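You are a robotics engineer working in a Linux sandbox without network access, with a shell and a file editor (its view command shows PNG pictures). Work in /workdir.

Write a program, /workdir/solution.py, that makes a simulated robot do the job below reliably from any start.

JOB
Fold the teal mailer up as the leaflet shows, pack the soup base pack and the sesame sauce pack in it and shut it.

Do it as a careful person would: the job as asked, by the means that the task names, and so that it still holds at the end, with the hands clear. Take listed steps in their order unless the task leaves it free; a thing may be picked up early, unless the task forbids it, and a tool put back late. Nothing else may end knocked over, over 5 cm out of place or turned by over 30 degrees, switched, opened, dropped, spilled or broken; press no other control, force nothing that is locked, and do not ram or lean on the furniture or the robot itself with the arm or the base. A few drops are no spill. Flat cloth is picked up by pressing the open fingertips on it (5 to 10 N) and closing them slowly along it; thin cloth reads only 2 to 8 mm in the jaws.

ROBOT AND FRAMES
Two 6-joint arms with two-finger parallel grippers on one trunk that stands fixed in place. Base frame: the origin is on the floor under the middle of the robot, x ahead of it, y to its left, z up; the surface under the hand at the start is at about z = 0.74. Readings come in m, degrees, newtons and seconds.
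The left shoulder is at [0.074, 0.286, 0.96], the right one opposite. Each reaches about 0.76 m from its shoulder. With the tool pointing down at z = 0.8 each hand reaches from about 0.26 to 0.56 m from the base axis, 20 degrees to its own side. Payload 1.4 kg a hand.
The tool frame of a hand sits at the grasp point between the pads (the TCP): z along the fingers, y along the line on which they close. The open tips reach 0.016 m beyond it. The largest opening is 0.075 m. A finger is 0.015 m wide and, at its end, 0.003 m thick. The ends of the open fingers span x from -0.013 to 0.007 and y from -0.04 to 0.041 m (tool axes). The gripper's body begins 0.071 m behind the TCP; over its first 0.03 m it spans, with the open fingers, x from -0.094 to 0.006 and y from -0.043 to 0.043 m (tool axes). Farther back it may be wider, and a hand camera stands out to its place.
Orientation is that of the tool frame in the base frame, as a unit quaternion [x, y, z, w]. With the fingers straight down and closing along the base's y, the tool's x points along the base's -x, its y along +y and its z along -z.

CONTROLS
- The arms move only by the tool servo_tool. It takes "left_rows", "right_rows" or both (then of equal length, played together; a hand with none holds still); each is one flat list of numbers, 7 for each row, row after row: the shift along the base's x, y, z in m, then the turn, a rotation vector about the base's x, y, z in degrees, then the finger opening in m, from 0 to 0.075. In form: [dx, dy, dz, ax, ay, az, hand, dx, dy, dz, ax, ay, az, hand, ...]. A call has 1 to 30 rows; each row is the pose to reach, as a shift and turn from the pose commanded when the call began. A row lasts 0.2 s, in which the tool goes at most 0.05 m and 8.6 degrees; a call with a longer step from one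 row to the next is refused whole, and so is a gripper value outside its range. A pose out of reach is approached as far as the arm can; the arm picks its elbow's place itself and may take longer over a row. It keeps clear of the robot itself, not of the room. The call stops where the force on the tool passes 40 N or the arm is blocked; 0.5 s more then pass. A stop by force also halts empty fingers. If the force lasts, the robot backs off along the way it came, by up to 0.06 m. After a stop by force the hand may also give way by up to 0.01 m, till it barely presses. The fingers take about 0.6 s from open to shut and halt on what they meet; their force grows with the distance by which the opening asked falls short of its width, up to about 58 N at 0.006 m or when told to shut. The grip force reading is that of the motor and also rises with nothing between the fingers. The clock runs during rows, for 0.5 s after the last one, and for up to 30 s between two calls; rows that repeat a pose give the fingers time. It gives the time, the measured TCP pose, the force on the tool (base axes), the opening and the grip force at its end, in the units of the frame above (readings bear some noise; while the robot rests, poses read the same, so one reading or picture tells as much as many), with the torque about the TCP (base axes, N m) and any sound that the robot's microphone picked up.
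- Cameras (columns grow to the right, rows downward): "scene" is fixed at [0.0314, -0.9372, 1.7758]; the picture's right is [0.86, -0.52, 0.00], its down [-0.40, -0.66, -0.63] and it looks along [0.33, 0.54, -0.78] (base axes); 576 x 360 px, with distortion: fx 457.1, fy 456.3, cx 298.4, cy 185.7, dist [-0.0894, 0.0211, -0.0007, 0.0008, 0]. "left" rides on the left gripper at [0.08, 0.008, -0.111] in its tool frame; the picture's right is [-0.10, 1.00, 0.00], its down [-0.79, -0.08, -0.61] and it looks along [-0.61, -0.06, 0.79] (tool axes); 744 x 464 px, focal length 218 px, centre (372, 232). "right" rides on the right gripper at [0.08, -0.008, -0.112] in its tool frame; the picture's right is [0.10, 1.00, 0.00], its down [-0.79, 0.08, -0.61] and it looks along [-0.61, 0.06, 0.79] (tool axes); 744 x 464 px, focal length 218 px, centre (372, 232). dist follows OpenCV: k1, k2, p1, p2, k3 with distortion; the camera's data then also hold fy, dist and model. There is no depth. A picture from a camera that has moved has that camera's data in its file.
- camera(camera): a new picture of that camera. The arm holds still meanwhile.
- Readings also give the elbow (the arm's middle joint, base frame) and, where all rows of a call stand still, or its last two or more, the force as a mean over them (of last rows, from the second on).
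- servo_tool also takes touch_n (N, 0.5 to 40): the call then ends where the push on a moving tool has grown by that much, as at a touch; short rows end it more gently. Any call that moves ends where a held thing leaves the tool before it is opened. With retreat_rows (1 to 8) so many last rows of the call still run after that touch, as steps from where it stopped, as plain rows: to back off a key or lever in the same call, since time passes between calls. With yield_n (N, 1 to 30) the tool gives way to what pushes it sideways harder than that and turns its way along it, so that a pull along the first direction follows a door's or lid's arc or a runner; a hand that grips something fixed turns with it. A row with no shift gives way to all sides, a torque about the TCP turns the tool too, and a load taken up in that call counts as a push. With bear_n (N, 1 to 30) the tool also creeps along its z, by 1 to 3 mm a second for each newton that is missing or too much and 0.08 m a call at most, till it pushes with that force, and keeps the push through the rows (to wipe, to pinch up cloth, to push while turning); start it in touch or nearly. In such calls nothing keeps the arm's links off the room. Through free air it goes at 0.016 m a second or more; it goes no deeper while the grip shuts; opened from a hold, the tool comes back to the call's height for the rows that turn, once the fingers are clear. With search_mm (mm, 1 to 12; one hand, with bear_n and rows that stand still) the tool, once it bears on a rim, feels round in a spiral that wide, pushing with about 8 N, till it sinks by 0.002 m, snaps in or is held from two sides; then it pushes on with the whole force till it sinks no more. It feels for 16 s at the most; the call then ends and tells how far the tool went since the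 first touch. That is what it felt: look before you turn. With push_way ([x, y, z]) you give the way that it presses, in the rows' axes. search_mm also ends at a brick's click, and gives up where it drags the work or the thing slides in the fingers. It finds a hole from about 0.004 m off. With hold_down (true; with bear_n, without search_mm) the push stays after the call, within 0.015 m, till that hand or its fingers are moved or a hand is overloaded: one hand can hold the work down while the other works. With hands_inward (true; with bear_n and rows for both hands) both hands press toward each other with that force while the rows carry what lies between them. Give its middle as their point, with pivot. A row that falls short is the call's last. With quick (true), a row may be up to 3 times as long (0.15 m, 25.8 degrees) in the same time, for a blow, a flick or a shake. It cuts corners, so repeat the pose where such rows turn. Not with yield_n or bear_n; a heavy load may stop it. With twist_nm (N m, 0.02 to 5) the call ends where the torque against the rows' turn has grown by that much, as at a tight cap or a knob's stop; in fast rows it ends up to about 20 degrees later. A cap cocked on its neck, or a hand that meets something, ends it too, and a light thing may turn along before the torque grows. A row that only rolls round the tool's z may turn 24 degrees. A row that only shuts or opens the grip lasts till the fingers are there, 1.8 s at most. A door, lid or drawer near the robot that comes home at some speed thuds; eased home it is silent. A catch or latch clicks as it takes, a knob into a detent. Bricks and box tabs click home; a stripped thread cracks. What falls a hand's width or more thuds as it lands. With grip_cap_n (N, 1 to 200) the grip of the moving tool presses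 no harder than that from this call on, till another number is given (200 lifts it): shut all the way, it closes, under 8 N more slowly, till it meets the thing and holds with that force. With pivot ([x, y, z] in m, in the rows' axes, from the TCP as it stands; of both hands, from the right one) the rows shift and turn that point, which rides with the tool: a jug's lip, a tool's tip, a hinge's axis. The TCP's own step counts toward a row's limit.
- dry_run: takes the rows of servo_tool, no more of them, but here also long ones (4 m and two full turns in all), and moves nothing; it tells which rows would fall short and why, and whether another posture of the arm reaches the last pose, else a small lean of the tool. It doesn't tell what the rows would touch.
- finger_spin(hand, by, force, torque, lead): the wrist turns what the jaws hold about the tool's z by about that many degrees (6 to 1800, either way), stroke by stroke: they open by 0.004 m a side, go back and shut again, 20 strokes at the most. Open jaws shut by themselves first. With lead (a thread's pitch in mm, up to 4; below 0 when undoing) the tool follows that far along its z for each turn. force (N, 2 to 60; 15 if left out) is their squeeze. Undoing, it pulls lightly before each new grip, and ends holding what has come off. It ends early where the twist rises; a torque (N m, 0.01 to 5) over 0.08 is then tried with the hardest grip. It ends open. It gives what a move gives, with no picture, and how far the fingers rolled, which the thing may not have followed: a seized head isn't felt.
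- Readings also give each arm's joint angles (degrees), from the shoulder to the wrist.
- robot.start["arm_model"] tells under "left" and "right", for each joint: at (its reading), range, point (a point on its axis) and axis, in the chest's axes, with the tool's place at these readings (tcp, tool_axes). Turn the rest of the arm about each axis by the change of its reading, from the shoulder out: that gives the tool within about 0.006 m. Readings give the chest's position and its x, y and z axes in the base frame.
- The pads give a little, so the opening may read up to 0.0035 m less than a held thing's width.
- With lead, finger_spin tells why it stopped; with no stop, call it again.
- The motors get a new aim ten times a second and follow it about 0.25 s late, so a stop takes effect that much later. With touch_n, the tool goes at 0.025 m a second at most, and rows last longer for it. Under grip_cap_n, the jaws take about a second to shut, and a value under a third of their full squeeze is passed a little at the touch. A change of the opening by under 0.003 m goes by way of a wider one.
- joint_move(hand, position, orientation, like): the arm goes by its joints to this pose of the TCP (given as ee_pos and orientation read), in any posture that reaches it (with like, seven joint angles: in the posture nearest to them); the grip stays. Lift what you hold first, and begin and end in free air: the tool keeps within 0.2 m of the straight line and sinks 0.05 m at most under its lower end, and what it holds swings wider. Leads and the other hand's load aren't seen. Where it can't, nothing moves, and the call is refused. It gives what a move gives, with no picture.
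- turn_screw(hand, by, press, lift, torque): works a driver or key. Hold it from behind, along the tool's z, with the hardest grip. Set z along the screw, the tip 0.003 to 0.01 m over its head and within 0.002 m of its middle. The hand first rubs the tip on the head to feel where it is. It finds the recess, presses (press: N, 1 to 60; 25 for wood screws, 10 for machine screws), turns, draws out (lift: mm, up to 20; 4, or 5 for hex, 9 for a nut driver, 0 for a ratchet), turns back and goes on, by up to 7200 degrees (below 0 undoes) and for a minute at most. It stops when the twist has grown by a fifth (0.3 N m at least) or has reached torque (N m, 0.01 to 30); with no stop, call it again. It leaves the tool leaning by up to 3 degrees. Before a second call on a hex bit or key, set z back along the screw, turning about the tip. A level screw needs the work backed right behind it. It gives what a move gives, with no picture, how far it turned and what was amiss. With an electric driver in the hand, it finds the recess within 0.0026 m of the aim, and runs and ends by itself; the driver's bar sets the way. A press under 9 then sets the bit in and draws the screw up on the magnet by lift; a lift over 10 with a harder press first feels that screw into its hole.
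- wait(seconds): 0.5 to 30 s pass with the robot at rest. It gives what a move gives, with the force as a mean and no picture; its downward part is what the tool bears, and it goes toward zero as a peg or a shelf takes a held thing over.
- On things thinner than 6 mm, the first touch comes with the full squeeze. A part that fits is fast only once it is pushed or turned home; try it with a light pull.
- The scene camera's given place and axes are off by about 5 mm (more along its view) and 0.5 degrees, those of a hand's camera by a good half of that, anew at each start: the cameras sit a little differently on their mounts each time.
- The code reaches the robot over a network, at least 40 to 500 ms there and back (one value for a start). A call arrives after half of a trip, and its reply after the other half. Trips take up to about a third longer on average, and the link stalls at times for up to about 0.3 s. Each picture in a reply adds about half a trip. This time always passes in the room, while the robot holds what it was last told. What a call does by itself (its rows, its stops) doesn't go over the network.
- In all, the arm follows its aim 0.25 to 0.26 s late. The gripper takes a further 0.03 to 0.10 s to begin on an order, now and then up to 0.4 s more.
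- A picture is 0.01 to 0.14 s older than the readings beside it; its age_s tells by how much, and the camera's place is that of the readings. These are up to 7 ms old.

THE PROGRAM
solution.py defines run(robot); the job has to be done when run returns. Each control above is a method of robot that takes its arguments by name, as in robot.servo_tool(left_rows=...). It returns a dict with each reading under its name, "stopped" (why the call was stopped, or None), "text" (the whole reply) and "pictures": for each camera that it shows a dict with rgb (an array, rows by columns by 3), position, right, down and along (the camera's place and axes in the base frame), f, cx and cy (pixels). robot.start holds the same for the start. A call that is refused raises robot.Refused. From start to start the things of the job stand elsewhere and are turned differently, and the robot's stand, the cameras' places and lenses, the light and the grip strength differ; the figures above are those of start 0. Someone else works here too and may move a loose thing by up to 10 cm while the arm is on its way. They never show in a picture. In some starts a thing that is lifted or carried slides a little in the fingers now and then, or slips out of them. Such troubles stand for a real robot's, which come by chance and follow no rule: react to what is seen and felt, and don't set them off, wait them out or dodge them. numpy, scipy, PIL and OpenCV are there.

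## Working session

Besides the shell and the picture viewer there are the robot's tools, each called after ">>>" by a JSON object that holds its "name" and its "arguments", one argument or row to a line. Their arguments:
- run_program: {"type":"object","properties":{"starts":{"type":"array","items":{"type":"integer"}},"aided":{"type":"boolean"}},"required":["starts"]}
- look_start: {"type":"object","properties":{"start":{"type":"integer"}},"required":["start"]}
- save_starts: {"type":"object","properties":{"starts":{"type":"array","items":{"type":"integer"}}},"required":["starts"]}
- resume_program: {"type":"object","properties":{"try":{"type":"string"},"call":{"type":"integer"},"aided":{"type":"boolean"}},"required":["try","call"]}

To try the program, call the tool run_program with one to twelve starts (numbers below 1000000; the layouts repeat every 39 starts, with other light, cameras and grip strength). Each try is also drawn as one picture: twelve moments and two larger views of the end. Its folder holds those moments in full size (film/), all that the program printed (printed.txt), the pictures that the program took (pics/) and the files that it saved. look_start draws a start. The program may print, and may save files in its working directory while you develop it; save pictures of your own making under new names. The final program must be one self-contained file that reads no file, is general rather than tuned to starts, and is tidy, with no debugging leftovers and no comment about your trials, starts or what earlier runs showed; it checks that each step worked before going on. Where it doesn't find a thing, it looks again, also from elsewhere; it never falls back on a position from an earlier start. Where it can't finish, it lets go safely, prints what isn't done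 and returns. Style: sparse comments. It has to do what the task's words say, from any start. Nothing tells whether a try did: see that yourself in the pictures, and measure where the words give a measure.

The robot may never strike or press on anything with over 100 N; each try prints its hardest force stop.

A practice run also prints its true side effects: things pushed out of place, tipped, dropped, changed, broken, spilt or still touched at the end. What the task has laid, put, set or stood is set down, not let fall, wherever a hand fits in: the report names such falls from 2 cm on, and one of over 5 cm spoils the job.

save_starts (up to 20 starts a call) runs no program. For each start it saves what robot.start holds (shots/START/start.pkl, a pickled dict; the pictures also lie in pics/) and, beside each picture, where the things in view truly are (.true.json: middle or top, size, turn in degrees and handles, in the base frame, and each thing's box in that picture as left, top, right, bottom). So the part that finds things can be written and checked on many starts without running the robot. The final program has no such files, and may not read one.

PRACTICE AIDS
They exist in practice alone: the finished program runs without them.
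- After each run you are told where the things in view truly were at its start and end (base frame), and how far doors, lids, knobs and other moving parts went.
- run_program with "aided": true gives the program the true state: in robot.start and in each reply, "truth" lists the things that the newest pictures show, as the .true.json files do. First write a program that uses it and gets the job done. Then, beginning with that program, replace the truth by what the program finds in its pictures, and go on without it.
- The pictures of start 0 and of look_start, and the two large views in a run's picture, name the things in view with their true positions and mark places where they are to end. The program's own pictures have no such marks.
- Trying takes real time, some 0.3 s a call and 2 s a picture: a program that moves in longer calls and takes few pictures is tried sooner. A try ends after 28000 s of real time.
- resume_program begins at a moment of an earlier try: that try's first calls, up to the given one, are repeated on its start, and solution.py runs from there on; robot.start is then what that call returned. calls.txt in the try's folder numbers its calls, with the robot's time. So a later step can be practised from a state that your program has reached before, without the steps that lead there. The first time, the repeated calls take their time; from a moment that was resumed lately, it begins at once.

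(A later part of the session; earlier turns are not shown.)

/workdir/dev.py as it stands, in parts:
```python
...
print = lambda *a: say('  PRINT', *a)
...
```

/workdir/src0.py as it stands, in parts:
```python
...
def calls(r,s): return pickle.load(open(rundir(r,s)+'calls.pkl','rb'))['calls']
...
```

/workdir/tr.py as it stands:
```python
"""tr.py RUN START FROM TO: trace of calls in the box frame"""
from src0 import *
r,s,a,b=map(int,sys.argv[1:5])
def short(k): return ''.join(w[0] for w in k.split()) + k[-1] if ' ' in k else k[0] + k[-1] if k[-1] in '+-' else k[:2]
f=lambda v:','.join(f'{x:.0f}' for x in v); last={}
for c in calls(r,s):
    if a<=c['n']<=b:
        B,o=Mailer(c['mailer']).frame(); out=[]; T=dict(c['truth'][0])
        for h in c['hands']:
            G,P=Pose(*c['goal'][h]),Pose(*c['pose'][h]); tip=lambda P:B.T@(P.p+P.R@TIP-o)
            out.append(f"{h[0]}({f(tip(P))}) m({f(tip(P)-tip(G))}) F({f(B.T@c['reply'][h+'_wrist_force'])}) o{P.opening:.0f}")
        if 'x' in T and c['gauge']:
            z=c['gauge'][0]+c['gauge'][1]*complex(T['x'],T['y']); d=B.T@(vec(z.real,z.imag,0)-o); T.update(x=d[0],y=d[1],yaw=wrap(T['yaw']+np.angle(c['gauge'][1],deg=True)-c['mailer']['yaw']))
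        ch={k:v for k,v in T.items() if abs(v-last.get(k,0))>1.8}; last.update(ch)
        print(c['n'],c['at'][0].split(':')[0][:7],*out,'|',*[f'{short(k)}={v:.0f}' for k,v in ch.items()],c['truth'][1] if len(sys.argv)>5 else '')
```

```bash
cd /workdir && for s in 41 42 47 53 60 65 66 69 74 75; do echo "== $s"; n=$(grep -m1 shut_lid runs/075_start$s/log.txt | cut -d' ' -f1); grep -B1 -m1 shut_lid runs/075_start$s/log.txt | head -1 | cut -c1-150; python3 tr.py 75 $s $((n+1)) $((n+11)) | grep -v settle; done
```

```text
== 41
  look24 535 (410,-44,-95) err(1.2,1.8,-0.0) fr=82 ba=88 tu=74 w+=88 w-=93 q 0.72 
536 enter r(3,40,207) m(0,-0,2) F(5,-7,-3) o40 l(-424,-152,187) m(-2,2,-3) F(0,-0,1) o74 | x=2 tu=73 w+=90 w-=92 t+=80 t-=81 ba=88 i+=99 be+=89 o+=90 i-=98 fr=82 
537 shut_li r(3,39,180) m(-0,-0,1) F(-2,5,1) o40 | 
541 shut_li r(3,42,163) m(-0,2,13) F(-3,4,10) o40 | tu=91 li=-2 
542 shut_li r(4,-31,93) m(1,-1,-2) F(4,-3,3) o30 | x=-6 y=20 ya=2 tu=74 li=68 fe+=89 fe-=89 
543 shut_li r(4,-35,72) m(1,3,3) F(1,-0,4) o30 | tu=65 li=78 
544 shut_li r(3,-45,76) m(0,2,2) F(2,-2,4) o33 | tu=54 li=81 
545 shut_li r(1,-45,66) m(-2,3,3) F(0,-2,14) o33 | tu=1 li=88 
== 42
  look27 558 (417,-51,-96) err(-0.0,1.1,-0.1) fr=84 ba=89 tu=72 w+=89 w-=92 q 0.74 
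559 enter r(4,40,205) m(1,-0,1) F(-0,1,1) o40 l(-425,-170,188) m(0,1,-2) F(2,-2,-1) o74 | tu=73 w+=90 w-=90 t+=80 t-=80 ba=88 i+=100 be+=89 o+=90 i-=99 fr=84 
560 shut_li r(3,39,179) m(-0,-1,0) F(-2,3,2) o40 | be-=89 
561 shut_li r(3,40,166) m(-0,0,16) F(0,2,8) o40 | tu=87 li=-2 
562 shut_li r(13,-38,81) m(10,-8,-15) F(1,-0,0) o30 | fe+=89 li=3 tu=75 fe-=89 
563 shut_li r(6,-37,71) m(3,1,1) F(3,-1,6) o30 | 
564 shut_li r(9,-56,68) m(6,-9,-6) F(2,-3,-1) o34 | x=5 y=-16 ya=-4 li=-0 tu=72 
565 shut_li r(8,-54,61) m(5,-5,-1) F(-0,1,15) o34 | 
567 shut_li r(3,-50,156) m(0,-2,-4) F(-3,4,-0) o34 | y=-14 tu=59 li=2 
568 enter l(-189,-41,148) m(-2,-1,-2) F(0,-2,-0) o74 r(191,-1,149) m(0,-1,-1) F(-0,-2,-0) o75 | x=32 y=9 ya=6 tu=74 o-=90 
== 47
  look25 587 (400,-43,-96) err(0.6,1.4,-0.0) fr=84 ba=89 tu=72 w+=89 w-=90 q 0.72 
588 enter r(6,39,204) m(3,-1,-1) F(3,-5,-3) o40 l(-419,-154,190) m(1,-0,0) F(0,-0,-0) o74 | tu=70 li=2 w+=90 w-=88 t+=81 ba=88 t-=82 i+=98 o+=90 fr=84 i-=98 fe+=89 
589 shut_li r(5,40,178) m(2,0,-0) F(4,-7,-2) o40 | o-=90 
591 shut_li r(2,34,147) m(-1,-6,-2) F(-3,3,4) o40 | tu=106 li=5 
592 shut_li r(2,-33,93) m(-1,-3,-3) F(3,-1,3) o30 | li=60 fe-=89 ba=91 
593 shut_li r(3,-39,70) m(-0,-1,0) F(1,-3,5) o30 | tu=100 li=76 
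594 shut_li r(3,-48,72) m(0,-1,-2) F(2,-3,2) o33 | tu=94 li=83 
595 shut_li r(3,-47,61) m(-0,1,-1) F(0,-3,12) o32 | tu=88 li=91 
597 shut_li r(4,-48,155) m(1,-0,-6) F(-1,0,-1) o33 | 
598 enter l(-189,-41,152) m(-2,-2,2) F(0,-1,-0) o74 r(191,-0,150) m(0,0,-0) F(1,1,-0) o75 | 
== 53
  look20 506 (412,-42,-94) err(1.1,-1.0,-0.2) fr=83 ba=89 tu=72 w+=94 w-=89 q 0.74 
507 enter r(4,42,205) m(1,1,1) F(5,-7,-3) o40 l(-421,-149,189) m(2,2,-1) F(1,0,0) o74 | tu=71 w+=93 w-=88 t+=80 ba=89 t-=80 i+=99 be+=89 o+=90 i-=100 fr=84 
508 shut_li r(3,39,179) m(-0,-1,0) F(3,-4,-2) o40 | be-=89 
509 shut_li r(3,33,145) m(0,-7,-5) F(1,-4,1) o40 | tu=108 li=4 
510 shut_li r(5,-34,88) m(2,-4,-7) F(-0,-1,2) o28 | li=64 fe+=89 ba=91 fe-=89 
511 shut_li r(5,-35,72) m(2,3,3) F(2,-1,5) o30 | y=7 tu=98 li=75 
512 shut_li r(3,-43,74) m(-0,4,-0) F(-0,-1,1) o33 | y=3 tu=95 li=81 
513 shut_li r(2,-43,60) m(-1,5,-2) F(-1,0,12) o33 | tu=88 li=91 
515 shut_li r(6,-47,155) m(3,1,-5) F(-0,0,-2) o33 | 
516 enter l(-189,-32,148) m(-1,1,-2) F(-2,3,-1) o74 r(194,-5,149) m(3,2,-1) F(2,5,0) o75 | o-=90 
== 60
  look20 486 (418,-50,-95) err(0.6,1.2,0.1) fr=83 ba=88 tu=72 w+=91 w-=89 q 0.73 
487 enter r(5,39,204) m(2,-1,-1) F(5,-7,-3) o40 l(-425,-169,190) m(-0,0,-0) F(1,-0,1) o74 | tu=71 w+=90 w-=89 t+=80 t-=80 ba=88 i+=99 be+=89 o+=90 fr=84 i-=99 
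488 shut_li r(4,38,179) m(1,-1,0) F(0,-3,1) o40 | 
490 shut_li r(2,41,165) m(-1,1,16) F(-3,5,11) o40 | tu=87 
491 shut_li r(3,-24,97) m(-0,7,2) F(0,-0,0) o30 | tu=104 li=4 fe+=89 fe-=89 
492 shut_li r(7,-36,68) m(4,2,-1) F(0,1,5) o30 | tu=73 
493 shut_li r(8,-54,68) m(5,-7,-7) F(1,-3,-0) o33 | x=4 y=-14 ya=-3 li=1 tu=70 
494 shut_li r(8,-54,59) m(5,-6,-3) F(-3,2,13) o33 | 
496 shut_li r(4,-49,155) m(1,-1,-5) F(-1,1,-1) o33 | tu=58 li=3 
497 enter l(-190,-39,150) m(-2,-1,-0) F(1,-6,0) o74 r(192,-1,149) m(1,0,-1) F(-0,-2,0) o75 | x=34 y=10 ya=7 tu=73 o-=90 
== 65
  look21 496 (410,-45,-94) err(0.7,0.7,-0.0) fr=84 ba=88 tu=72 w+=88 w-=89 q 0.69 
497 enter r(4,41,202) m(1,0,-2) F(3,-5,-2) o40 l(-426,-148,189) m(-0,0,-1) F(0,1,0) o74 | tu=71 w+=90 w-=88 t+=79 t-=79 ba=87 be+=89 i+=100 o+=90 i-=100 be-=89 
498 shut_li r(4,39,178) m(1,-1,-1) F(5,-9,-2) o40 | 
500 shut_li r(2,42,165) m(-1,2,16) F(4,-7,6) o40 | tu=88 li=-2 
501 shut_li r(11,-32,86) m(8,-2,-9) F(-1,-0,0) o30 | fr=84 tu=77 li=5 fe+=89 fe-=89 
502 shut_li r(6,-36,70) m(3,2,1) F(1,-2,3) o30 | tu=72 
503 shut_li r(8,-54,70) m(5,-7,-5) F(-2,3,-1) o33 | x=3 y=-15 ya=-3 li=1 tu=70 
504 shut_li r(7,-51,61) m(4,-3,-1) F(1,-1,12) o33 | 
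506 shut_li r(5,-48,156) m(2,-1,-4) F(-0,-1,-2) o33 | tu=57 li=3 
507 enter l(-191,-34,149) m(-3,-1,-1) F(0,-0,0) o74 r(192,-7,150) m(2,1,-0) F(-1,-1,-0) o74 | x=28 y=5 ya=5 tu=72 o-=90 
== 66
  look22 498 (420,-51,-96) err(0.6,-0.6,0.0) fr=84 ba=88 tu=73 w+=89 w-=88 q 0.70 
499 enter r(6,41,204) m(3,0,-1) F(4,-8,-3) o40 l(-423,-176,190) m(0,2,0) F(0,1,1) o74 | tu=74 w+=90 w-=88 t+=80 t-=80 ba=88 i+=100 be+=89 o+=90 fr=84 i-=100 
500 shut_li r(5,39,179) m(2,-1,-0) F(4,-7,-3) o40 | 
504 shut_li r(3,41,165) m(-0,1,16) F(-1,0,9) o40 | tu=88 li=-2 
505 shut_li r(8,-33,88) m(5,-3,-7) F(-0,-0,1) o30 | x=-6 y=7 tu=80 fe+=89 li=6 fe-=89 
506 shut_li r(11,-42,60) m(8,-4,-9) F(-0,0,1) o30 | tu=74 
507 shut_li r(8,-52,70) m(5,-5,-5) F(2,-4,1) o33 | 
508 shut_li r(26,-60,35) m(23,-12,-28) F(0,-0,1) o33 | 
== 69
  look21 507 (416,-43,-95) err(0.6,-0.7,0.2) fr=84 ba=90 tu=74 w+=93 w-=81 q 0.75 
508 enter r(3,41,206) m(0,1,2) F(-1,2,1) o40 l(-424,-164,185) m(-4,1,-5) F(0,-1,2) o74 | tu=74 w+=91 w-=82 t+=80 ba=90 t-=79 i+=99 be+=89 o+=90 i-=100 fr=84 
509 shut_li r(4,39,178) m(1,-1,-0) F(3,-6,-2) o40 | 
511 shut_li r(3,34,145) m(-0,-7,-4) F(2,-3,2) o40 | tu=109 li=3 
512 shut_li r(1,2,126) m(0,0,0) F(-2,2,-0) o30 | y=-3 tu=140 li=27 t-=93 fe+=89 i-=86 
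513 shut_li r(-3,-6,121) m(-6,24,26) F(1,6,8) o31 | tu=136 li=30 w-=84 
514 shut_li r(-2,-28,100) m(0,0,0) F(-0,-1,0) o29 | x=-4 y=1 tu=111 li=54 w-=88 fe-=89 
515 shut_li r(-5,-26,104) m(0,0,0) F(4,-3,1) o32 | tu=109 li=51 
516 shut_li r(-3,-39,71) m(-6,-1,1) F(1,0,5) o30 | tu=98 li=76 
517 shut_li r(4,-48,74) m(1,-1,-0) F(2,-2,2) o33 | tu=95 li=82 
518 shut_li r(3,-48,73) m(-0,0,10) F(-1,-2,17) o33 | 
== 74
  look19 471 (415,-45,-94) err(0.8,-0.3,-0.1) fr=83 ba=90 tu=73 w+=90 w-=88 q 0.70 
472 enter r(4,38,205) m(1,-2,1) F(1,-1,0) o40 l(-426,-154,187) m(0,0,-3) F(0,0,2) o73 | tu=73 w+=89 w-=89 t+=79 t-=81 ba=89 i+=100 o+=90 fr=84 i-=98 fe+=89 
473 shut_li r(3,39,179) m(-0,-1,0) F(6,-7,-2) o40 | o-=90 
474 shut_li r(2,39,164) m(-1,-1,14) F(1,-2,8) o40 | tu=87 
475 shut_li r(0,-34,93) m(-3,-4,-2) F(-0,1,2) o30 | x=-5 y=18 tu=73 li=68 fe-=89 
476 shut_li r(2,-38,70) m(-1,0,1) F(1,-1,6) o30 | tu=62 li=80 
477 shut_li r(8,-56,70) m(5,-9,-5) F(4,-5,1) o33 | y=27 ya=4 tu=81 li=63 
478 shut_li r(23,-68,33) m(20,-19,-29) F(-0,0,-1) o33 | tu=85 li=60 
480 shut_li r(2,-49,157) m(-1,-2,-4) F(-3,5,0) o33 | x=-12 y=40 tu=73 li=40 
481 enter l(-188,-33,148) m(0,-1,-2) F(0,-2,1) o73 r(191,-7,149) m(-0,-0,-1) F(2,3,1) o75 | 
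== 75
  look19 485 (423,-41,-93) err(0.8,0.8,0.2) fr=83 ba=89 tu=73 w+=88 w-=90 q 0.71 
486 enter r(2,39,204) m(-1,-1,0) F(0,-1,-1) o40 l(-425,-155,188) m(-2,1,-2) F(-0,0,-0) o74 | tu=73 w+=89 w-=89 t+=81 t-=80 ba=88 i+=98 be+=89 o+=90 i-=99 be-=89 
487 shut_li r(1,38,179) m(-2,-2,0) F(-3,4,1) o40 | 
489 shut_li r(2,41,165) m(-1,1,15) F(0,-1,7) o40 | tu=88 
490 shut_li r(-2,-23,103) m(-5,7,8) F(1,-0,4) o31 | x=-7 y=23 ya=3 tu=74 li=62 fr=84 fe+=89 fe-=89 
491 shut_li r(3,-35,71) m(-0,3,2) F(-0,-0,4) o31 | tu=68 li=77 
492 shut_li r(6,-54,70) m(3,-7,-4) F(2,-3,1) o33 | y=28 tu=83 li=63 
493 shut_li r(20,-61,35) m(17,-13,-27) F(0,-0,1) o33 | tu=89 li=60 
495 shut_li r(3,-47,157) m(-0,0,-4) F(0,-0,-2) o33 | x=-13 y=39 tu=73 li=37 
496 enter l(-189,-34,149) m(-1,-1,-1) F(1,-4,-0) o74 r(191,-9,149) m(0,3,-1) F(-0,-1,0) o74 | o-=90 
```

```bash
cd /workdir && for s in 42 60 69 53; do echo "== $s"; n=$(grep -m1 'bend_wing -1' runs/075_start$s/log.txt | cut -d' ' -f1); grep -B1 -m1 'bend_wing -1' runs/075_start$s/log.txt | head -1 | cut -c1-150; python3 tr.py 75 $s $((n+1)) $((n+24)) | grep -v 'settle\|take_fr\|leave_f\|enter'; done; s=60;  n=$(grep -m1 'bend_wing 1' runs/075_start$s/log.txt | cut -d' ' -f1); echo == 60 +; python3 tr.py 75 $s $((n+1)) $((n+24)) | grep -v 'settle\|take_fr\|leave_f\|enter'
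```

```text
== 42
  look25 509 (413,-43,-94) err(0.9,1.6,-0.1) fr=84 ba=89 tu=73 w+=89 q 0.71 
513 pinch r(35,-54,29) m(0,-0,-1) F(-1,-0,0) o2 | 
514 hold_bo r(33,-52,30) m(-2,2,1) F(-1,1,14) o2 | 
516 bend_wi l(-104,57,116) m(-1,1,0) F(-1,1,2) o40 | be-=89 o-=90 
517 pinch l(-104,55,116) m(-1,-1,0) F(-1,0,1) o2 | 
518 bend_wi l(-83,29,116) m(0,-2,-0) F(-3,-3,1) o2 | w-=75 li=6 
520 bend_wi l(-97,38,115) m(0,-0,-1) F(0,-1,1) o24 | x=2 w-=42 
521 bend_wi l(-166,50,125) m(0,-1,-1) F(1,-3,0) o38 | ba=83 
522 bend_wi l(-160,65,113) m(0,0,-2) F(-3,6,-2) o37 | 
523 bend_wi l(-113,64,108) m(-2,-0,-7) F(-3,6,-2) o37 | 
524 bend_wi l(-68,48,111) m(-9,9,-4) F(-7,3,-1) o35 | x=6 y=3 ya=-3 w-=93 li=4 
525 insist l(-66,49,111) m(-7,9,-4) F(-7,2,-1) o35 | 
526 insist l(-64,49,111) m(-5,10,-4) F(-10,7,-3) o35 | 
527 bend_wi l(-62,55,111) m(-15,10,-4) F(-6,1,0) o19 | x=10 y=5 w-=97 
529 bend_wi l(-84,26,112) m(1,-0,-6) F(0,1,-1) o70 | w-=57 
530 bend_wi l(-150,25,118) m(0,-1,-0) F(-0,1,-1) o70 | ba=87 
== 60
  look18 436 (417,-42,-94) err(0.6,2.3,0.1) fr=83 ba=89 tu=71 w+=90 q 0.73 
442 pinch r(36,-54,28) m(1,-0,-1) F(0,-0,0) o2 | 
443 hold_bo r(35,-55,28) m(-0,-1,-1) F(-2,1,10) o2 | 
445 bend_wi l(-104,56,118) m(-1,0,2) F(-0,3,0) o40 | o-=90 
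446 pinch l(-104,54,118) m(-1,-2,2) F(-0,0,1) o2 | 
447 bend_wi l(-83,29,117) m(0,-1,1) F(-2,-2,1) o2 | w-=75 li=6 
449 bend_wi l(-97,38,117) m(-0,-1,0) F(-1,-1,0) o24 | w-=42 li=1 
450 bend_wi l(-166,49,125) m(0,-1,-1) F(1,-2,0) o38 | ba=83 
451 bend_wi l(-162,64,114) m(-1,-1,-1) F(-0,-0,-1) o37 | 
452 bend_wi l(-112,64,110) m(-2,-1,-5) F(-0,2,-1) o37 | 
453 bend_wi l(-68,46,113) m(-9,7,-2) F(-6,3,-0) o35 | x=7 ya=-2 w-=92 li=4 
454 insist l(-66,47,112) m(-7,8,-3) F(-7,3,-2) o35 | y=2 
455 insist l(-65,47,112) m(-6,8,-3) F(-5,-5,1) o35 | x=9 
456 bend_wi l(-62,54,113) m(-16,10,-2) F(-5,-1,-1) o19 | w-=97 
458 bend_wi l(-85,26,112) m(-0,0,-6) F(1,2,-1) o70 | x=11 w-=57 ba=87 
459 bend_wi l(-151,26,117) m(-1,-0,-1) F(3,-4,3) o70 | 
== 69
  look19 459 (414,-36,-94) err(0.9,0.7,0.0) fr=84 ba=88 tu=74 w+=90 q 0.73 
463 pinch r(35,-54,28) m(-0,-0,-1) F(-0,1,1) o2 | 
464 hold_bo r(34,-54,29) m(-1,1,-0) F(-2,2,11) o2 | 
466 bend_wi l(-109,56,112) m(-6,1,-4) F(0,-1,1) o40 | be-=89 o-=90 
467 pinch l(-108,55,112) m(-5,-1,-4) F(-1,1,2) o2 | 
468 bend_wi l(-86,29,112) m(-3,-1,-5) F(-1,-1,3) o2 | w-=74 li=7 
470 bend_wi l(-102,40,112) m(-5,1,-4) F(-0,-1,1) o24 | w-=42 
471 bend_wi l(-172,51,122) m(-6,1,-4) F(2,-3,1) o38 | ba=82 
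472 bend_wi l(-166,65,110) m(-5,0,-5) F(-0,-2,0) o37 | 
473 bend_wi l(-117,66,107) m(-6,2,-8) F(-3,6,-2) o37 | 
474 bend_wi l(-70,49,109) m(-11,9,-6) F(-5,2,-1) o34 | x=4 ya=-2 w-=39 li=3 
475 insist l(-69,49,109) m(-10,10,-6) F(-5,1,-0) o34 | 
476 insist l(-67,48,110) m(-8,9,-5) F(-5,3,-1) o34 | y=2 
477 bend_wi l(-64,55,109) m(-18,10,-6) F(-5,1,0) o19 | x=8 w-=22 li=-1 
479 bend_wi l(-89,28,110) m(-4,2,-8) F(1,0,-0) o70 | w-=30 
480 bend_wi l(-157,28,113) m(-7,2,-5) F(2,-3,2) o70 | ba=88 
== 53
  look19 478 (411,-38,-94) err(1.5,1.0,-0.1) fr=84 ba=89 tu=71 w+=92 q 0.75 
483 pinch r(34,-54,29) m(-1,0,-0) F(-1,-1,2) o2 | 
484 hold_bo r(33,-53,29) m(-2,1,-0) F(-2,1,13) o2 | 
486 bend_wi l(-103,58,118) m(0,3,2) F(-1,5,-1) o40 | be-=89 o-=90 
487 pinch l(-103,56,118) m(0,0,2) F(-1,-0,1) o2 | ba=86 
488 bend_wi l(-83,31,118) m(-0,1,1) F(-2,-0,2) o2 | w-=75 li=6 
490 bend_wi l(-97,38,116) m(-0,-0,-1) F(0,-1,-0) o24 | w-=42 
491 bend_wi l(-166,52,124) m(0,1,-2) F(-0,-1,-0) o38 | ba=83 
492 bend_wi l(-159,65,113) m(2,0,-2) F(-3,6,-3) o37 | 
493 bend_wi l(-111,64,109) m(-0,-0,-6) F(-2,4,-3) o37 | x=2 
494 bend_wi l(-57,43,111) m(2,3,-4) F(-2,2,-1) o35 | w-=118 li=3 
495 bend_wi l(-49,46,114) m(-2,2,-1) F(-1,-5,2) o17 | w-=152 
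497 bend_wi l(-84,27,113) m(1,1,-5) F(-1,1,-1) o70 | w-=88 
498 bend_wi l(-150,27,119) m(-0,1,1) F(4,-5,3) o70 | ba=89 
== 60 +
413 pinch l(-35,-54,29) m(0,0,-1) F(0,1,-1) o2 | 
414 hold_bo l(-34,-53,29) m(1,1,-0) F(2,1,14) o2 | 
416 bend_wi r(103,56,114) m(-0,1,-2) F(1,1,-1) o40 | be+=89 
417 pinch r(103,55,114) m(0,-1,-2) F(-1,-2,1) o2 | 
418 bend_wi r(85,29,114) m(1,-1,-3) F(2,-2,1) o2 | w+=76 
420 bend_wi r(96,38,116) m(-0,-1,-1) F(-0,-1,0) o24 | w+=42 
421 bend_wi r(165,50,125) m(-1,-1,-0) F(-1,-2,0) o38 | 
422 bend_wi r(160,64,114) m(-1,-0,-1) F(2,4,-2) o37 | 
423 bend_wi r(111,65,110) m(0,0,-5) F(1,2,-1) o37 | 
424 bend_wi r(56,41,114) m(-4,1,-1) F(3,1,-1) o35 | w+=125 
425 bend_wi r(47,46,114) m(1,2,-1) F(3,6,-2) o18 | w+=153 
427 bend_wi r(84,26,115) m(-1,-0,-3) F(-1,2,-0) o70 | w+=91 
428 bend_wi r(150,27,118) m(-0,1,0) F(-3,-5,2) o70 | 
```

```bash
cd /workdir && ./ll 75 41 | grep -A7 -B1 -m1 'roll_side' | cut -c1-260; python3 tr.py 75 41 325 334; ./ll 75 64 | grep -A22 -B5 -m1 'roll_side' | cut -c1-260;  python3 tr.py 75 64 333 342;
```

```text
327 enter l(-35,-66,85) m(-0,0,-1) F(-3,-3,1) o40 r(246,-29,57) m(0,-1,-2) F(-2,-2,0) o0 | fr=75 fe-=88 be-=85 fe+=88 ba=65 
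328 roll_si l(-35,-56,28) m(-0,0,-1) F(1,-0,1) o30 | be+=85 
329 roll_si l(-34,-55,28) m(1,1,-1) F(0,1,0) o2 | fr=80 
330 roll_si l(-39,-52,33) m(-0,0,-2) F(0,-2,2) o2 r(239,-27,5) m(3,1,-2) F(0,-1,1) o0 | x=-2 ti=6 fl=6 fr=87 o-=6 
331 roll_si r(220,-28,6) m(0,0,0) F(0,1,-0) o0 | 
332 back_of l(-39,-53,34) m(0,0,-0) F(-0,1,1) o32 | x=-4 ti=0 fl=0 fr=85 o-=0 
333 back_of l(-80,-57,88) m(-1,-1,-3) F(1,2,-2) o32 | 
334 back_of r(215,-30,14) m(-5,-2,7) F(-1,1,3) o30 | 
334 enter l(-36,-66,87) m(-1,0,2) F(0,1,2) o40 r(246,-29,57) m(-0,-1,-2) F(-2,-3,1) o0 | fr=82 fe-=86 be-=83 fe+=87 ba=65 
335 roll_si l(-35,-57,30) m(0,-1,1) F(-1,-1,-0) o30 | be+=85 
336 settle l(-36,-57,29) m(-1,-1,-1) F(1,-1,1) o30 | 
337 settle l(-35,-56,29) m(0,0,-0) F(-0,-1,-1) o30 | 
338 roll_si l(-35,-55,29) m(0,1,-0) F(-0,-1,0) o2 | fr=80 
339 roll_si l(-40,-51,35) m(-1,2,-0) F(-1,-2,1) o2 r(238,-28,6) m(2,0,-1) F(-0,-1,2) o0 | x=-2 ti=6 fl=6 fr=88 o-=6 
340 roll_si r(217,-29,6) m(0,0,0) F(1,1,0) o0 | 
341 back_of l(-40,-51,35) m(-0,-0,-0) F(-0,0,0) o32 | x=-4 y=2 ti=0 fl=0 fr=85 o-=1 
342 back_of l(-79,-54,90) m(-0,-0,-2) F(1,-0,-4) o32 | cat: runs/75_start41/log.txt: No such file or directory
cat: runs/75_start64/log.txt: No such file or directory
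```

```bash
cd /workdir && ./ll 075 41 | grep -A7 -B1 -m1 'roll_side' | cut -c1-300; ./ll 075 64 | grep -A26 -B5 -m1 'roll_side' | cut -c1-300;  python3 tr.py 75 64 352 372 | grep -v settle; python3 - <<'E'
from src0 import *
for s,n in((41,331),(64,340),(64,395)):
    c=[c for c in calls(75,s) if c['n']==n][0]; print([l for l in c['reply']['text'].split('\n') if 'right' in l or 'stop' in l])
E
```

```text
  look15 326 (414,-43,-94) err(0.8,0.5,-0.2) fr=75 ba=65 fe+=89 be+=86 fe-=88 be-=85 q 0.86 
326 t743 roll_side 1  
  !! 331 ['stopped in row 3 (right hand): the force on the tool passed its limit at 40 N (the readings are from after the stop); the commanded pose is now the measured one']
  PRINT Trying to roll the side walls over: stopped in row 3 (right hand): the force on the tool passed its limit at 40 N (the readings are from after the stop); the commanded pose is now the measured one
331 t756 back_off  
  look16 341 (416,-38,-93) err(0.8,1.1,-0.2) fr=84 ba=66 fe+=88 be+=85 fe-=89 be-=85 q 0.91 
341 t770 roll_side 1  
  !! 362 ['heard: click']
  look17 372 (415,-36,-90) err(0.8,0.8,0.0) fr=85 ba=90 o+=90 t+=83 i+=94(98) fe-=88 be-=87 q 0.82 
  look13 302 (408,-46,-93) err(0.7,0.6,0.1) fr=77 ba=66 fe+=88 be+=86 q 0.83 
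302 t655 fold_ears -1  
  look14 320 (411,-47,-94) err(0.6,-0.2,-0.1) fr=76 ba=65 fe+=89 be+=86 fe-=88 be-=84 q 0.86 
320 t710 drag (405-35j,-88)  
  look15 333 (407,-34,-88) err(0.5,0.5,-0.2) fr=82 ba=66 fe+=88 be+=86 fe-=87 be-=84 q 0.88 
333 t733 roll_side 1  
  !! 340 ['stopped in row 3 (right hand): the force on the tool passed its limit at 40 N (the readings are from after the stop); the commanded pose is now the measured one']
  PRINT Trying to roll the side walls over: stopped in row 3 (right hand): the force on the tool passed its limit at 40 N (the readings are from after the stop); the commanded pose is now the measured one
340 t748 back_off  
  look16 350 (409,-30,-87) err(0.5,0.0,-0.0) fr=85 ba=67 fe+=88 be+=85 fe-=88 be-=84 q 0.89 
350 t761 roll_side 1  
  !! 364 ['stopped in row 11 (right hand): the held thing left the tool; the commanded pose is now the measured one']
  PRINT Trying to roll the side walls over: the tab did not click
377 t827 back_off  
  look17 387 (397,-31,-85) err(0.3,0.2,0.1) fr=85 ba=82 fe+=87 be+=80(83) o+=52 t+=58(41) i+=54(71) fe-=87 be-=85 q 0.82 
387 t838 roll_side 1  
  !! 395 ['stopped in row 3 (right hand): the force on the tool passed its limit at 40 N (the readings are from after the stop); the commanded pose is now the measured one']
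  PRINT Trying to roll the side walls over: stopped in row 3 (right hand): the force on the tool passed its limit at 40 N (the readings are from after the stop); the commanded pose is now the measured one
395 t854 back_off  
  look18 405 (399,-26,-84) err(0.5,1.1,0.2) fr=85 ba=80 fe+=89 be+=80(83) o+=51 t+=53(41) i+=60(71) fe-=88 be-=85 q 0.83 
405 t867 roll_side 1  
QUIT
352 roll_si l(-35,-57,31) m(0,-0,1) F(1,1,1) o30 | fr=85 fe-=86 be-=83 ba=66 fe+=87 be+=85 
354 roll_si l(-35,-57,29) m(-0,-1,-0) F(0,-1,1) o2 | fr=80 
355 roll_si l(-41,-53,34) m(-2,-1,-2) F(-2,-5,2) o2 r(240,-25,6) m(4,3,-1) F(-0,0,0) o0 | x=-2 ti=6 fl=6 fr=88 o-=6 
356 roll_si r(198,-25,4) m(5,3,-3) F(2,1,-1) o0 | 
357 roll_si l(-35,-51,29) m(-0,1,-0) F(-3,-3,13) o2 r(186,-26,35) m(1,2,-2) F(2,1,-1) o0 | ti=0 fl=0 i+=9 fr=90 t+=10 o+=18 o-=1 
358 roll_si r(85,-27,106) m(1,1,-2) F(1,1,-0) o0 | i+=6 t+=7 fe+=89 o+=87 be+=88 
359 roll_si r(76,-25,63) m(-1,-1,-3) F(-0,1,2) o69 | t+=70 i+=13 be+=90 
360 roll_si l(-35,-50,29) m(-0,0,-0) F(-1,-1,0) o30 | t+=73 fr=86 
361 roll_si l(-133,168,143) m(1,-1,3) F(-2,5,-1) o0 | be+=88 
362 roll_si l(-56,166,142) m(-1,-3,2) F(-1,-3,1) o0 | 
363 roll_si l(-60,70,186) m(-5,10,4) F(-1,4,0) o0 | y=-4 ya=2 ti=8 fl=8 t+=77 i+=15 o+=84 li=12 ba=69 
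364 roll_si r(85,-32,28) m(0,0,0) F(1,-0,0) o26 | x=5 ya=6 i+=108 o+=89 t+=48 li=7 
365 roll_si r(84,-32,26) m(6,-4,4) F(3,-1,10) o26 | 
366 seat_ta r(90,-32,24) m(5,-4,6) F(2,-3,9) o8 | x=2 y=-2 ya=4 i+=124 t+=55 be+=90 li=10 
367 seat_ta r(89,-30,25) m(4,-2,7) F(1,-1,15) o9 | 
368 seat_ta r(87,-30,24) m(2,-2,6) F(2,-2,17) o10 | li=12 
369 seat_ta r(88,-30,24) m(3,-2,6) F(3,-2,16) o12 | 
370 seat_ta r(89,-30,24) m(4,-2,6) F(2,-2,15) o14 | 
371 seat_ta r(91,-29,23) m(6,-1,5) F(0,-0,15) o17 | 
372 seat_ta r(92,-30,23) m(7,-2,5) F(2,1,14) o19 | 
['right_ee_pos: [0.3701, -0.2782, 0.7546]', 'right_orientation: [0.027, 0.921, 0.379, 0.087]', 'right_wrist_force: [0.5, -0.3, -0.3]', 'right_ft_torque: [0.08, 0.07, 0.0]', 'right_opening: 0.0', 'right_finger_force: 0.1', 'right_joint angles: [-16.9, 41.8, 0.0, 116.7, 24.0, 44.3, -14.6]', 'right_elbow: [0.247, -0.3568, 1.157]', "right joints allow a turn about the tool's z of: [140.0, -100.0]", 'stops so far: 1, the hardest at 40 N', 'stopped in row 3 (right hand): the force on the tool passed its limit at 40 N (the readings are from after the stop); the commanded pose is now the measured one']
['right_ee_pos: [0.3827, -0.2652, 0.7557]', 'right_orientation: [-0.034, 0.918, 0.388, 0.073]', 'right_wrist_force: [0.7, -1.2, 0.0]', 'right_ft_torque: [0.09, 0.1, -0.04]', 'right_opening: 0.0', 'right_finger_force: 0.1', 'right_joint angles: [-13.6, 44.9, 0.0, 109.8, 30.5, 43.8, -20.0]', 'right_elbow: [0.2608, -0.3491, 1.147]', "right joints allow a turn about the tool's z of: [140.0, -100.0]", 'stops so far: 1, the hardest at 40 N', 'stopped in row 3 (right hand): the force on the tool passed its limit at 40 N (the readings are from after the stop); the commanded pose is now the measured one']
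['right_ee_pos: [0.3858, -0.2644, 0.7561]', 'right_orientation: [-0.056, 0.919, 0.384, 0.067]', 'right_wrist_force: [0.1, -0.1, 0.9]', 'right_ft_torque: [0.07, 0.05, -0.02]', 'right_opening: 0.0', 'right_finger_force: 0.1', 'right_joint angles: [-12.8, 45.8, 0.0, 107.4, 33.4, 44.5, -22.5]', 'right_elbow: [0.2639, -0.346, 1.144]', "right joints allow a turn about the tool's z of: [150.0, -90.0]", 'stops so far: 2, the hardest at 40 N', 'stopped in row 3 (right hand): the force on the tool passed its limit at 40 N (the readings are from after the stop); the commanded pose is now the measured one']
```

```bash
cd /workdir && python3 - <<'E'
from src0 import *
for s in (41,42,47,53,60,64,65,66,69,74,75):
    C=calls(75,s); lines=sorted({c['at'][0] for c in C if c['at'][0].startswith('roll_side')})
    out=[]
    for c in C:
        if c['at'][0] in lines[-5:-2] or c['at'][0]==lines[-2]:
            T=c['truth'][0]; out.append(f"{c['at'][0][-2:]}:ti{T.get('tilt',-1)} ba{T.get('back',0):.0f} li{T.get('lid',0):.0f}")
    print(s,' | '.join(out))
E
```

```text
41 20:ti0 ba66 li0 | 20:ti0 ba66 li0 | 21:ti2 ba87 li2 | 22:ti0 ba87 li2 | 24:ti0 ba88 li2 | 20:ti0 ba88 li1 | 21:ti0 ba88 li2 | 22:ti0 ba88 li1 | 24:ti0 ba89 li2
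42 20:ti0 ba69 li0 | 20:ti0 ba69 li0 | 21:ti0 ba89 li2 | 22:ti0 ba87 li2 | 24:ti0 ba90 li2 | 20:ti0 ba89 li1 | 21:ti0 ba89 li2 | 22:ti0 ba89 li0 | 24:ti0 ba90 li2
47 20:ti0 ba67 li2 | 20:ti0 ba67 li2 | 21:ti0 ba87 li4 | 22:ti0 ba86 li4 | 24:ti0 ba87 li4 | 20:ti0 ba87 li4 | 21:ti0 ba87 li4 | 22:ti0 ba87 li3 | 24:ti0 ba88 li4
53 20:ti0 ba66 li0 | 20:ti0 ba66 li0 | 21:ti0 ba88 li2 | 22:ti0 ba86 li1 | 24:ti0 ba88 li2 | 20:ti0 ba88 li1 | 21:ti0 ba88 li3 | 22:ti0 ba88 li2 | 24:ti0 ba88 li2
60 20:ti0 ba66 li0 | 20:ti0 ba66 li0 | 21:ti1 ba88 li2 | 22:ti0 ba87 li1 | 24:ti0 ba90 li2 | 20:ti0 ba90 li1 | 21:ti0 ba90 li1 | 22:ti0 ba90 li1 | 24:ti0 ba90 li2
64 20:ti0 ba66 li0 | 20:ti0 ba66 li0 | 21:ti8 ba69 li12 | 22:ti8 ba70 li7 | 22:ti8 ba70 li7 | 24:ti3 ba78 li2
65 20:ti0 ba65 li0 | 20:ti0 ba65 li0 | 21:ti1 ba89 li2 | 22:ti0 ba88 li1 | 24:ti0 ba90 li2 | 20:ti0 ba89 li1 | 21:ti0 ba89 li2 | 22:ti0 ba89 li1 | 24:ti0 ba90 li2
66 20:ti0 ba67 li0 | 20:ti0 ba67 li0 | 21:ti1 ba88 li2 | 22:ti0 ba87 li2 | 24:ti0 ba89 li2 | 20:ti0 ba89 li1 | 21:ti0 ba89 li2 | 22:ti0 ba89 li1 | 24:ti0 ba89 li2
69 20:ti0 ba69 li0 | 20:ti0 ba69 li0 | 21:ti1 ba89 li2 | 22:ti0 ba87 li1 | 24:ti0 ba89 li2 | 20:ti0 ba89 li1 | 21:ti0 ba89 li1 | 22:ti0 ba89 li1 | 24:ti0 ba90 li2
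74 20:ti0 ba66 li0 | 20:ti0 ba66 li0 | 21:ti0 ba89 li2 | 22:ti0 ba88 li2 | 24:ti0 ba90 li2 | 20:ti0 ba90 li1 | 21:ti0 ba90 li2 | 22:ti0 ba89 li0 | 24:ti0 ba90 li2
75 20:ti0 ba66 li0 | 20:ti0 ba66 li0 | 21:ti0 ba90 li1 | 22:ti0 ba88 li2 | 24:ti0 ba90 li2 | 20:ti0 ba90 li1 | 21:ti0 ba90 li1 | 22:ti0 ba90 li1 | 24:ti0 ba90 li2
```

```bash
cd /workdir && python3 - <<'E'
from src0 import *
for s in (41,42,47,53,60,64):
    C=calls(75,s); out=[]; last=None; on=False
    for c in C:
        on|=c['at'][0].startswith('raise_back')
        if c['at'][0].startswith('seat_tab'): break
        T=c['truth'][0]
        if on and 'back' in T and 'front' in T:
            k=(round(T['back']/2),round(T['front']/2))
            if k!=last: out.append(f"{c['at'][0][:6]}{c['at'][0][-2:]}:{T['back']:.0f}/{T['front']:.0f}")
            last=k
    print(s,' '.join(out))
E
grep -n "def raise_back\|def fold_ears\|def roll_side" solution.py
```

```text
41 raise_41:26/84 raise_44:80/84 drag:173:77/83 fold_e69:74/83 fold_e70:65/83 fold_e72:65/83 fold_e75:66/75 fold_e69:73/75 fold_e70:62/75 fold_e72:62/85 fold_e75:64/75 roll_s13:66/80 roll_s14:66/87 back_o32:66/85 roll_s13:66/80 roll_s14:66/88 roll_s16:66/90 roll_s19:66/85 roll_s20:66/85 roll_s21:87/85 roll_s22:87/86
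42 raise_41:24/79 raise_44:80/79 pinch:39:79/81 leave_61:77/82 fold_e69:73/82 fold_e70:64/82 fold_e75:66/76 fold_e69:76/76 fold_e70:74/76 fold_e72:74/84 fold_e75:70/75 fold_e78:70/75 roll_s13:69/80 roll_s14:69/88 roll_s16:69/90 roll_s19:69/85 roll_s20:69/85 roll_s21:89/85 roll_s22:87/86
47 raise_41:24/79 raise_44:81/79 pinch:39:80/80 drag:173:78/82 fold_e69:74/82 fold_e70:65/82 fold_e72:65/84 fold_e75:67/76 fold_e69:72/76 fold_e70:62/76 fold_e72:62/85 fold_e73:62/85 fold_e75:64/76 fold_e78:65/76 pinch:39:66/78 drag:173:66/82 roll_s13:66/80 roll_s14:67/87 roll_s16:67/91 roll_s19:67/86 roll_s21:87/85 roll_s22:86/86
53 raise_41:26/83 raise_44:80/82 pinch:39:80/84 drag:173:76/83 fold_e69:71/83 fold_e70:62/83 fold_e75:65/74 fold_e69:72/75 fold_e70:63/75 fold_e72:63/82 fold_e75:65/76 fold_e78:66/76 roll_s13:66/80 roll_s14:66/88 roll_s16:66/91 roll_s19:66/86 roll_s20:66/85 roll_s21:88/85 roll_s22:86/86
60 raise_41:26/85 raise_44:80/85 drag:173:79/82 leave_61:79/82 fold_e69:74/82 fold_e70:65/82 fold_e75:66/76 fold_e69:73/76 fold_e70:62/76 fold_e72:62/84 fold_e75:64/76 fold_e78:65/76 roll_s13:66/80 roll_s14:66/88 roll_s16:66/90 roll_s19:66/86 roll_s21:88/85
64 raise_41:27/85 raise_44:81/85 drag:173:79/83 fold_e69:74/83 fold_e70:64/83 fold_e72:64/84 fold_e75:65/77 fold_e69:72/77 fold_e70:63/77 fold_e72:63/83 fold_e75:63/76 pinch:39:65/77 drag:173:65/82 roll_s13:66/80 roll_s14:66/88 back_o32:66/85 roll_s13:66/80 roll_s14:66/88 roll_s16:66/90 roll_s19:66/86 roll_s21:69/85
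1130:    def raise_back(self):
1149:    def fold_ears(self, s):
1183:    def roll_side(self, s):
```

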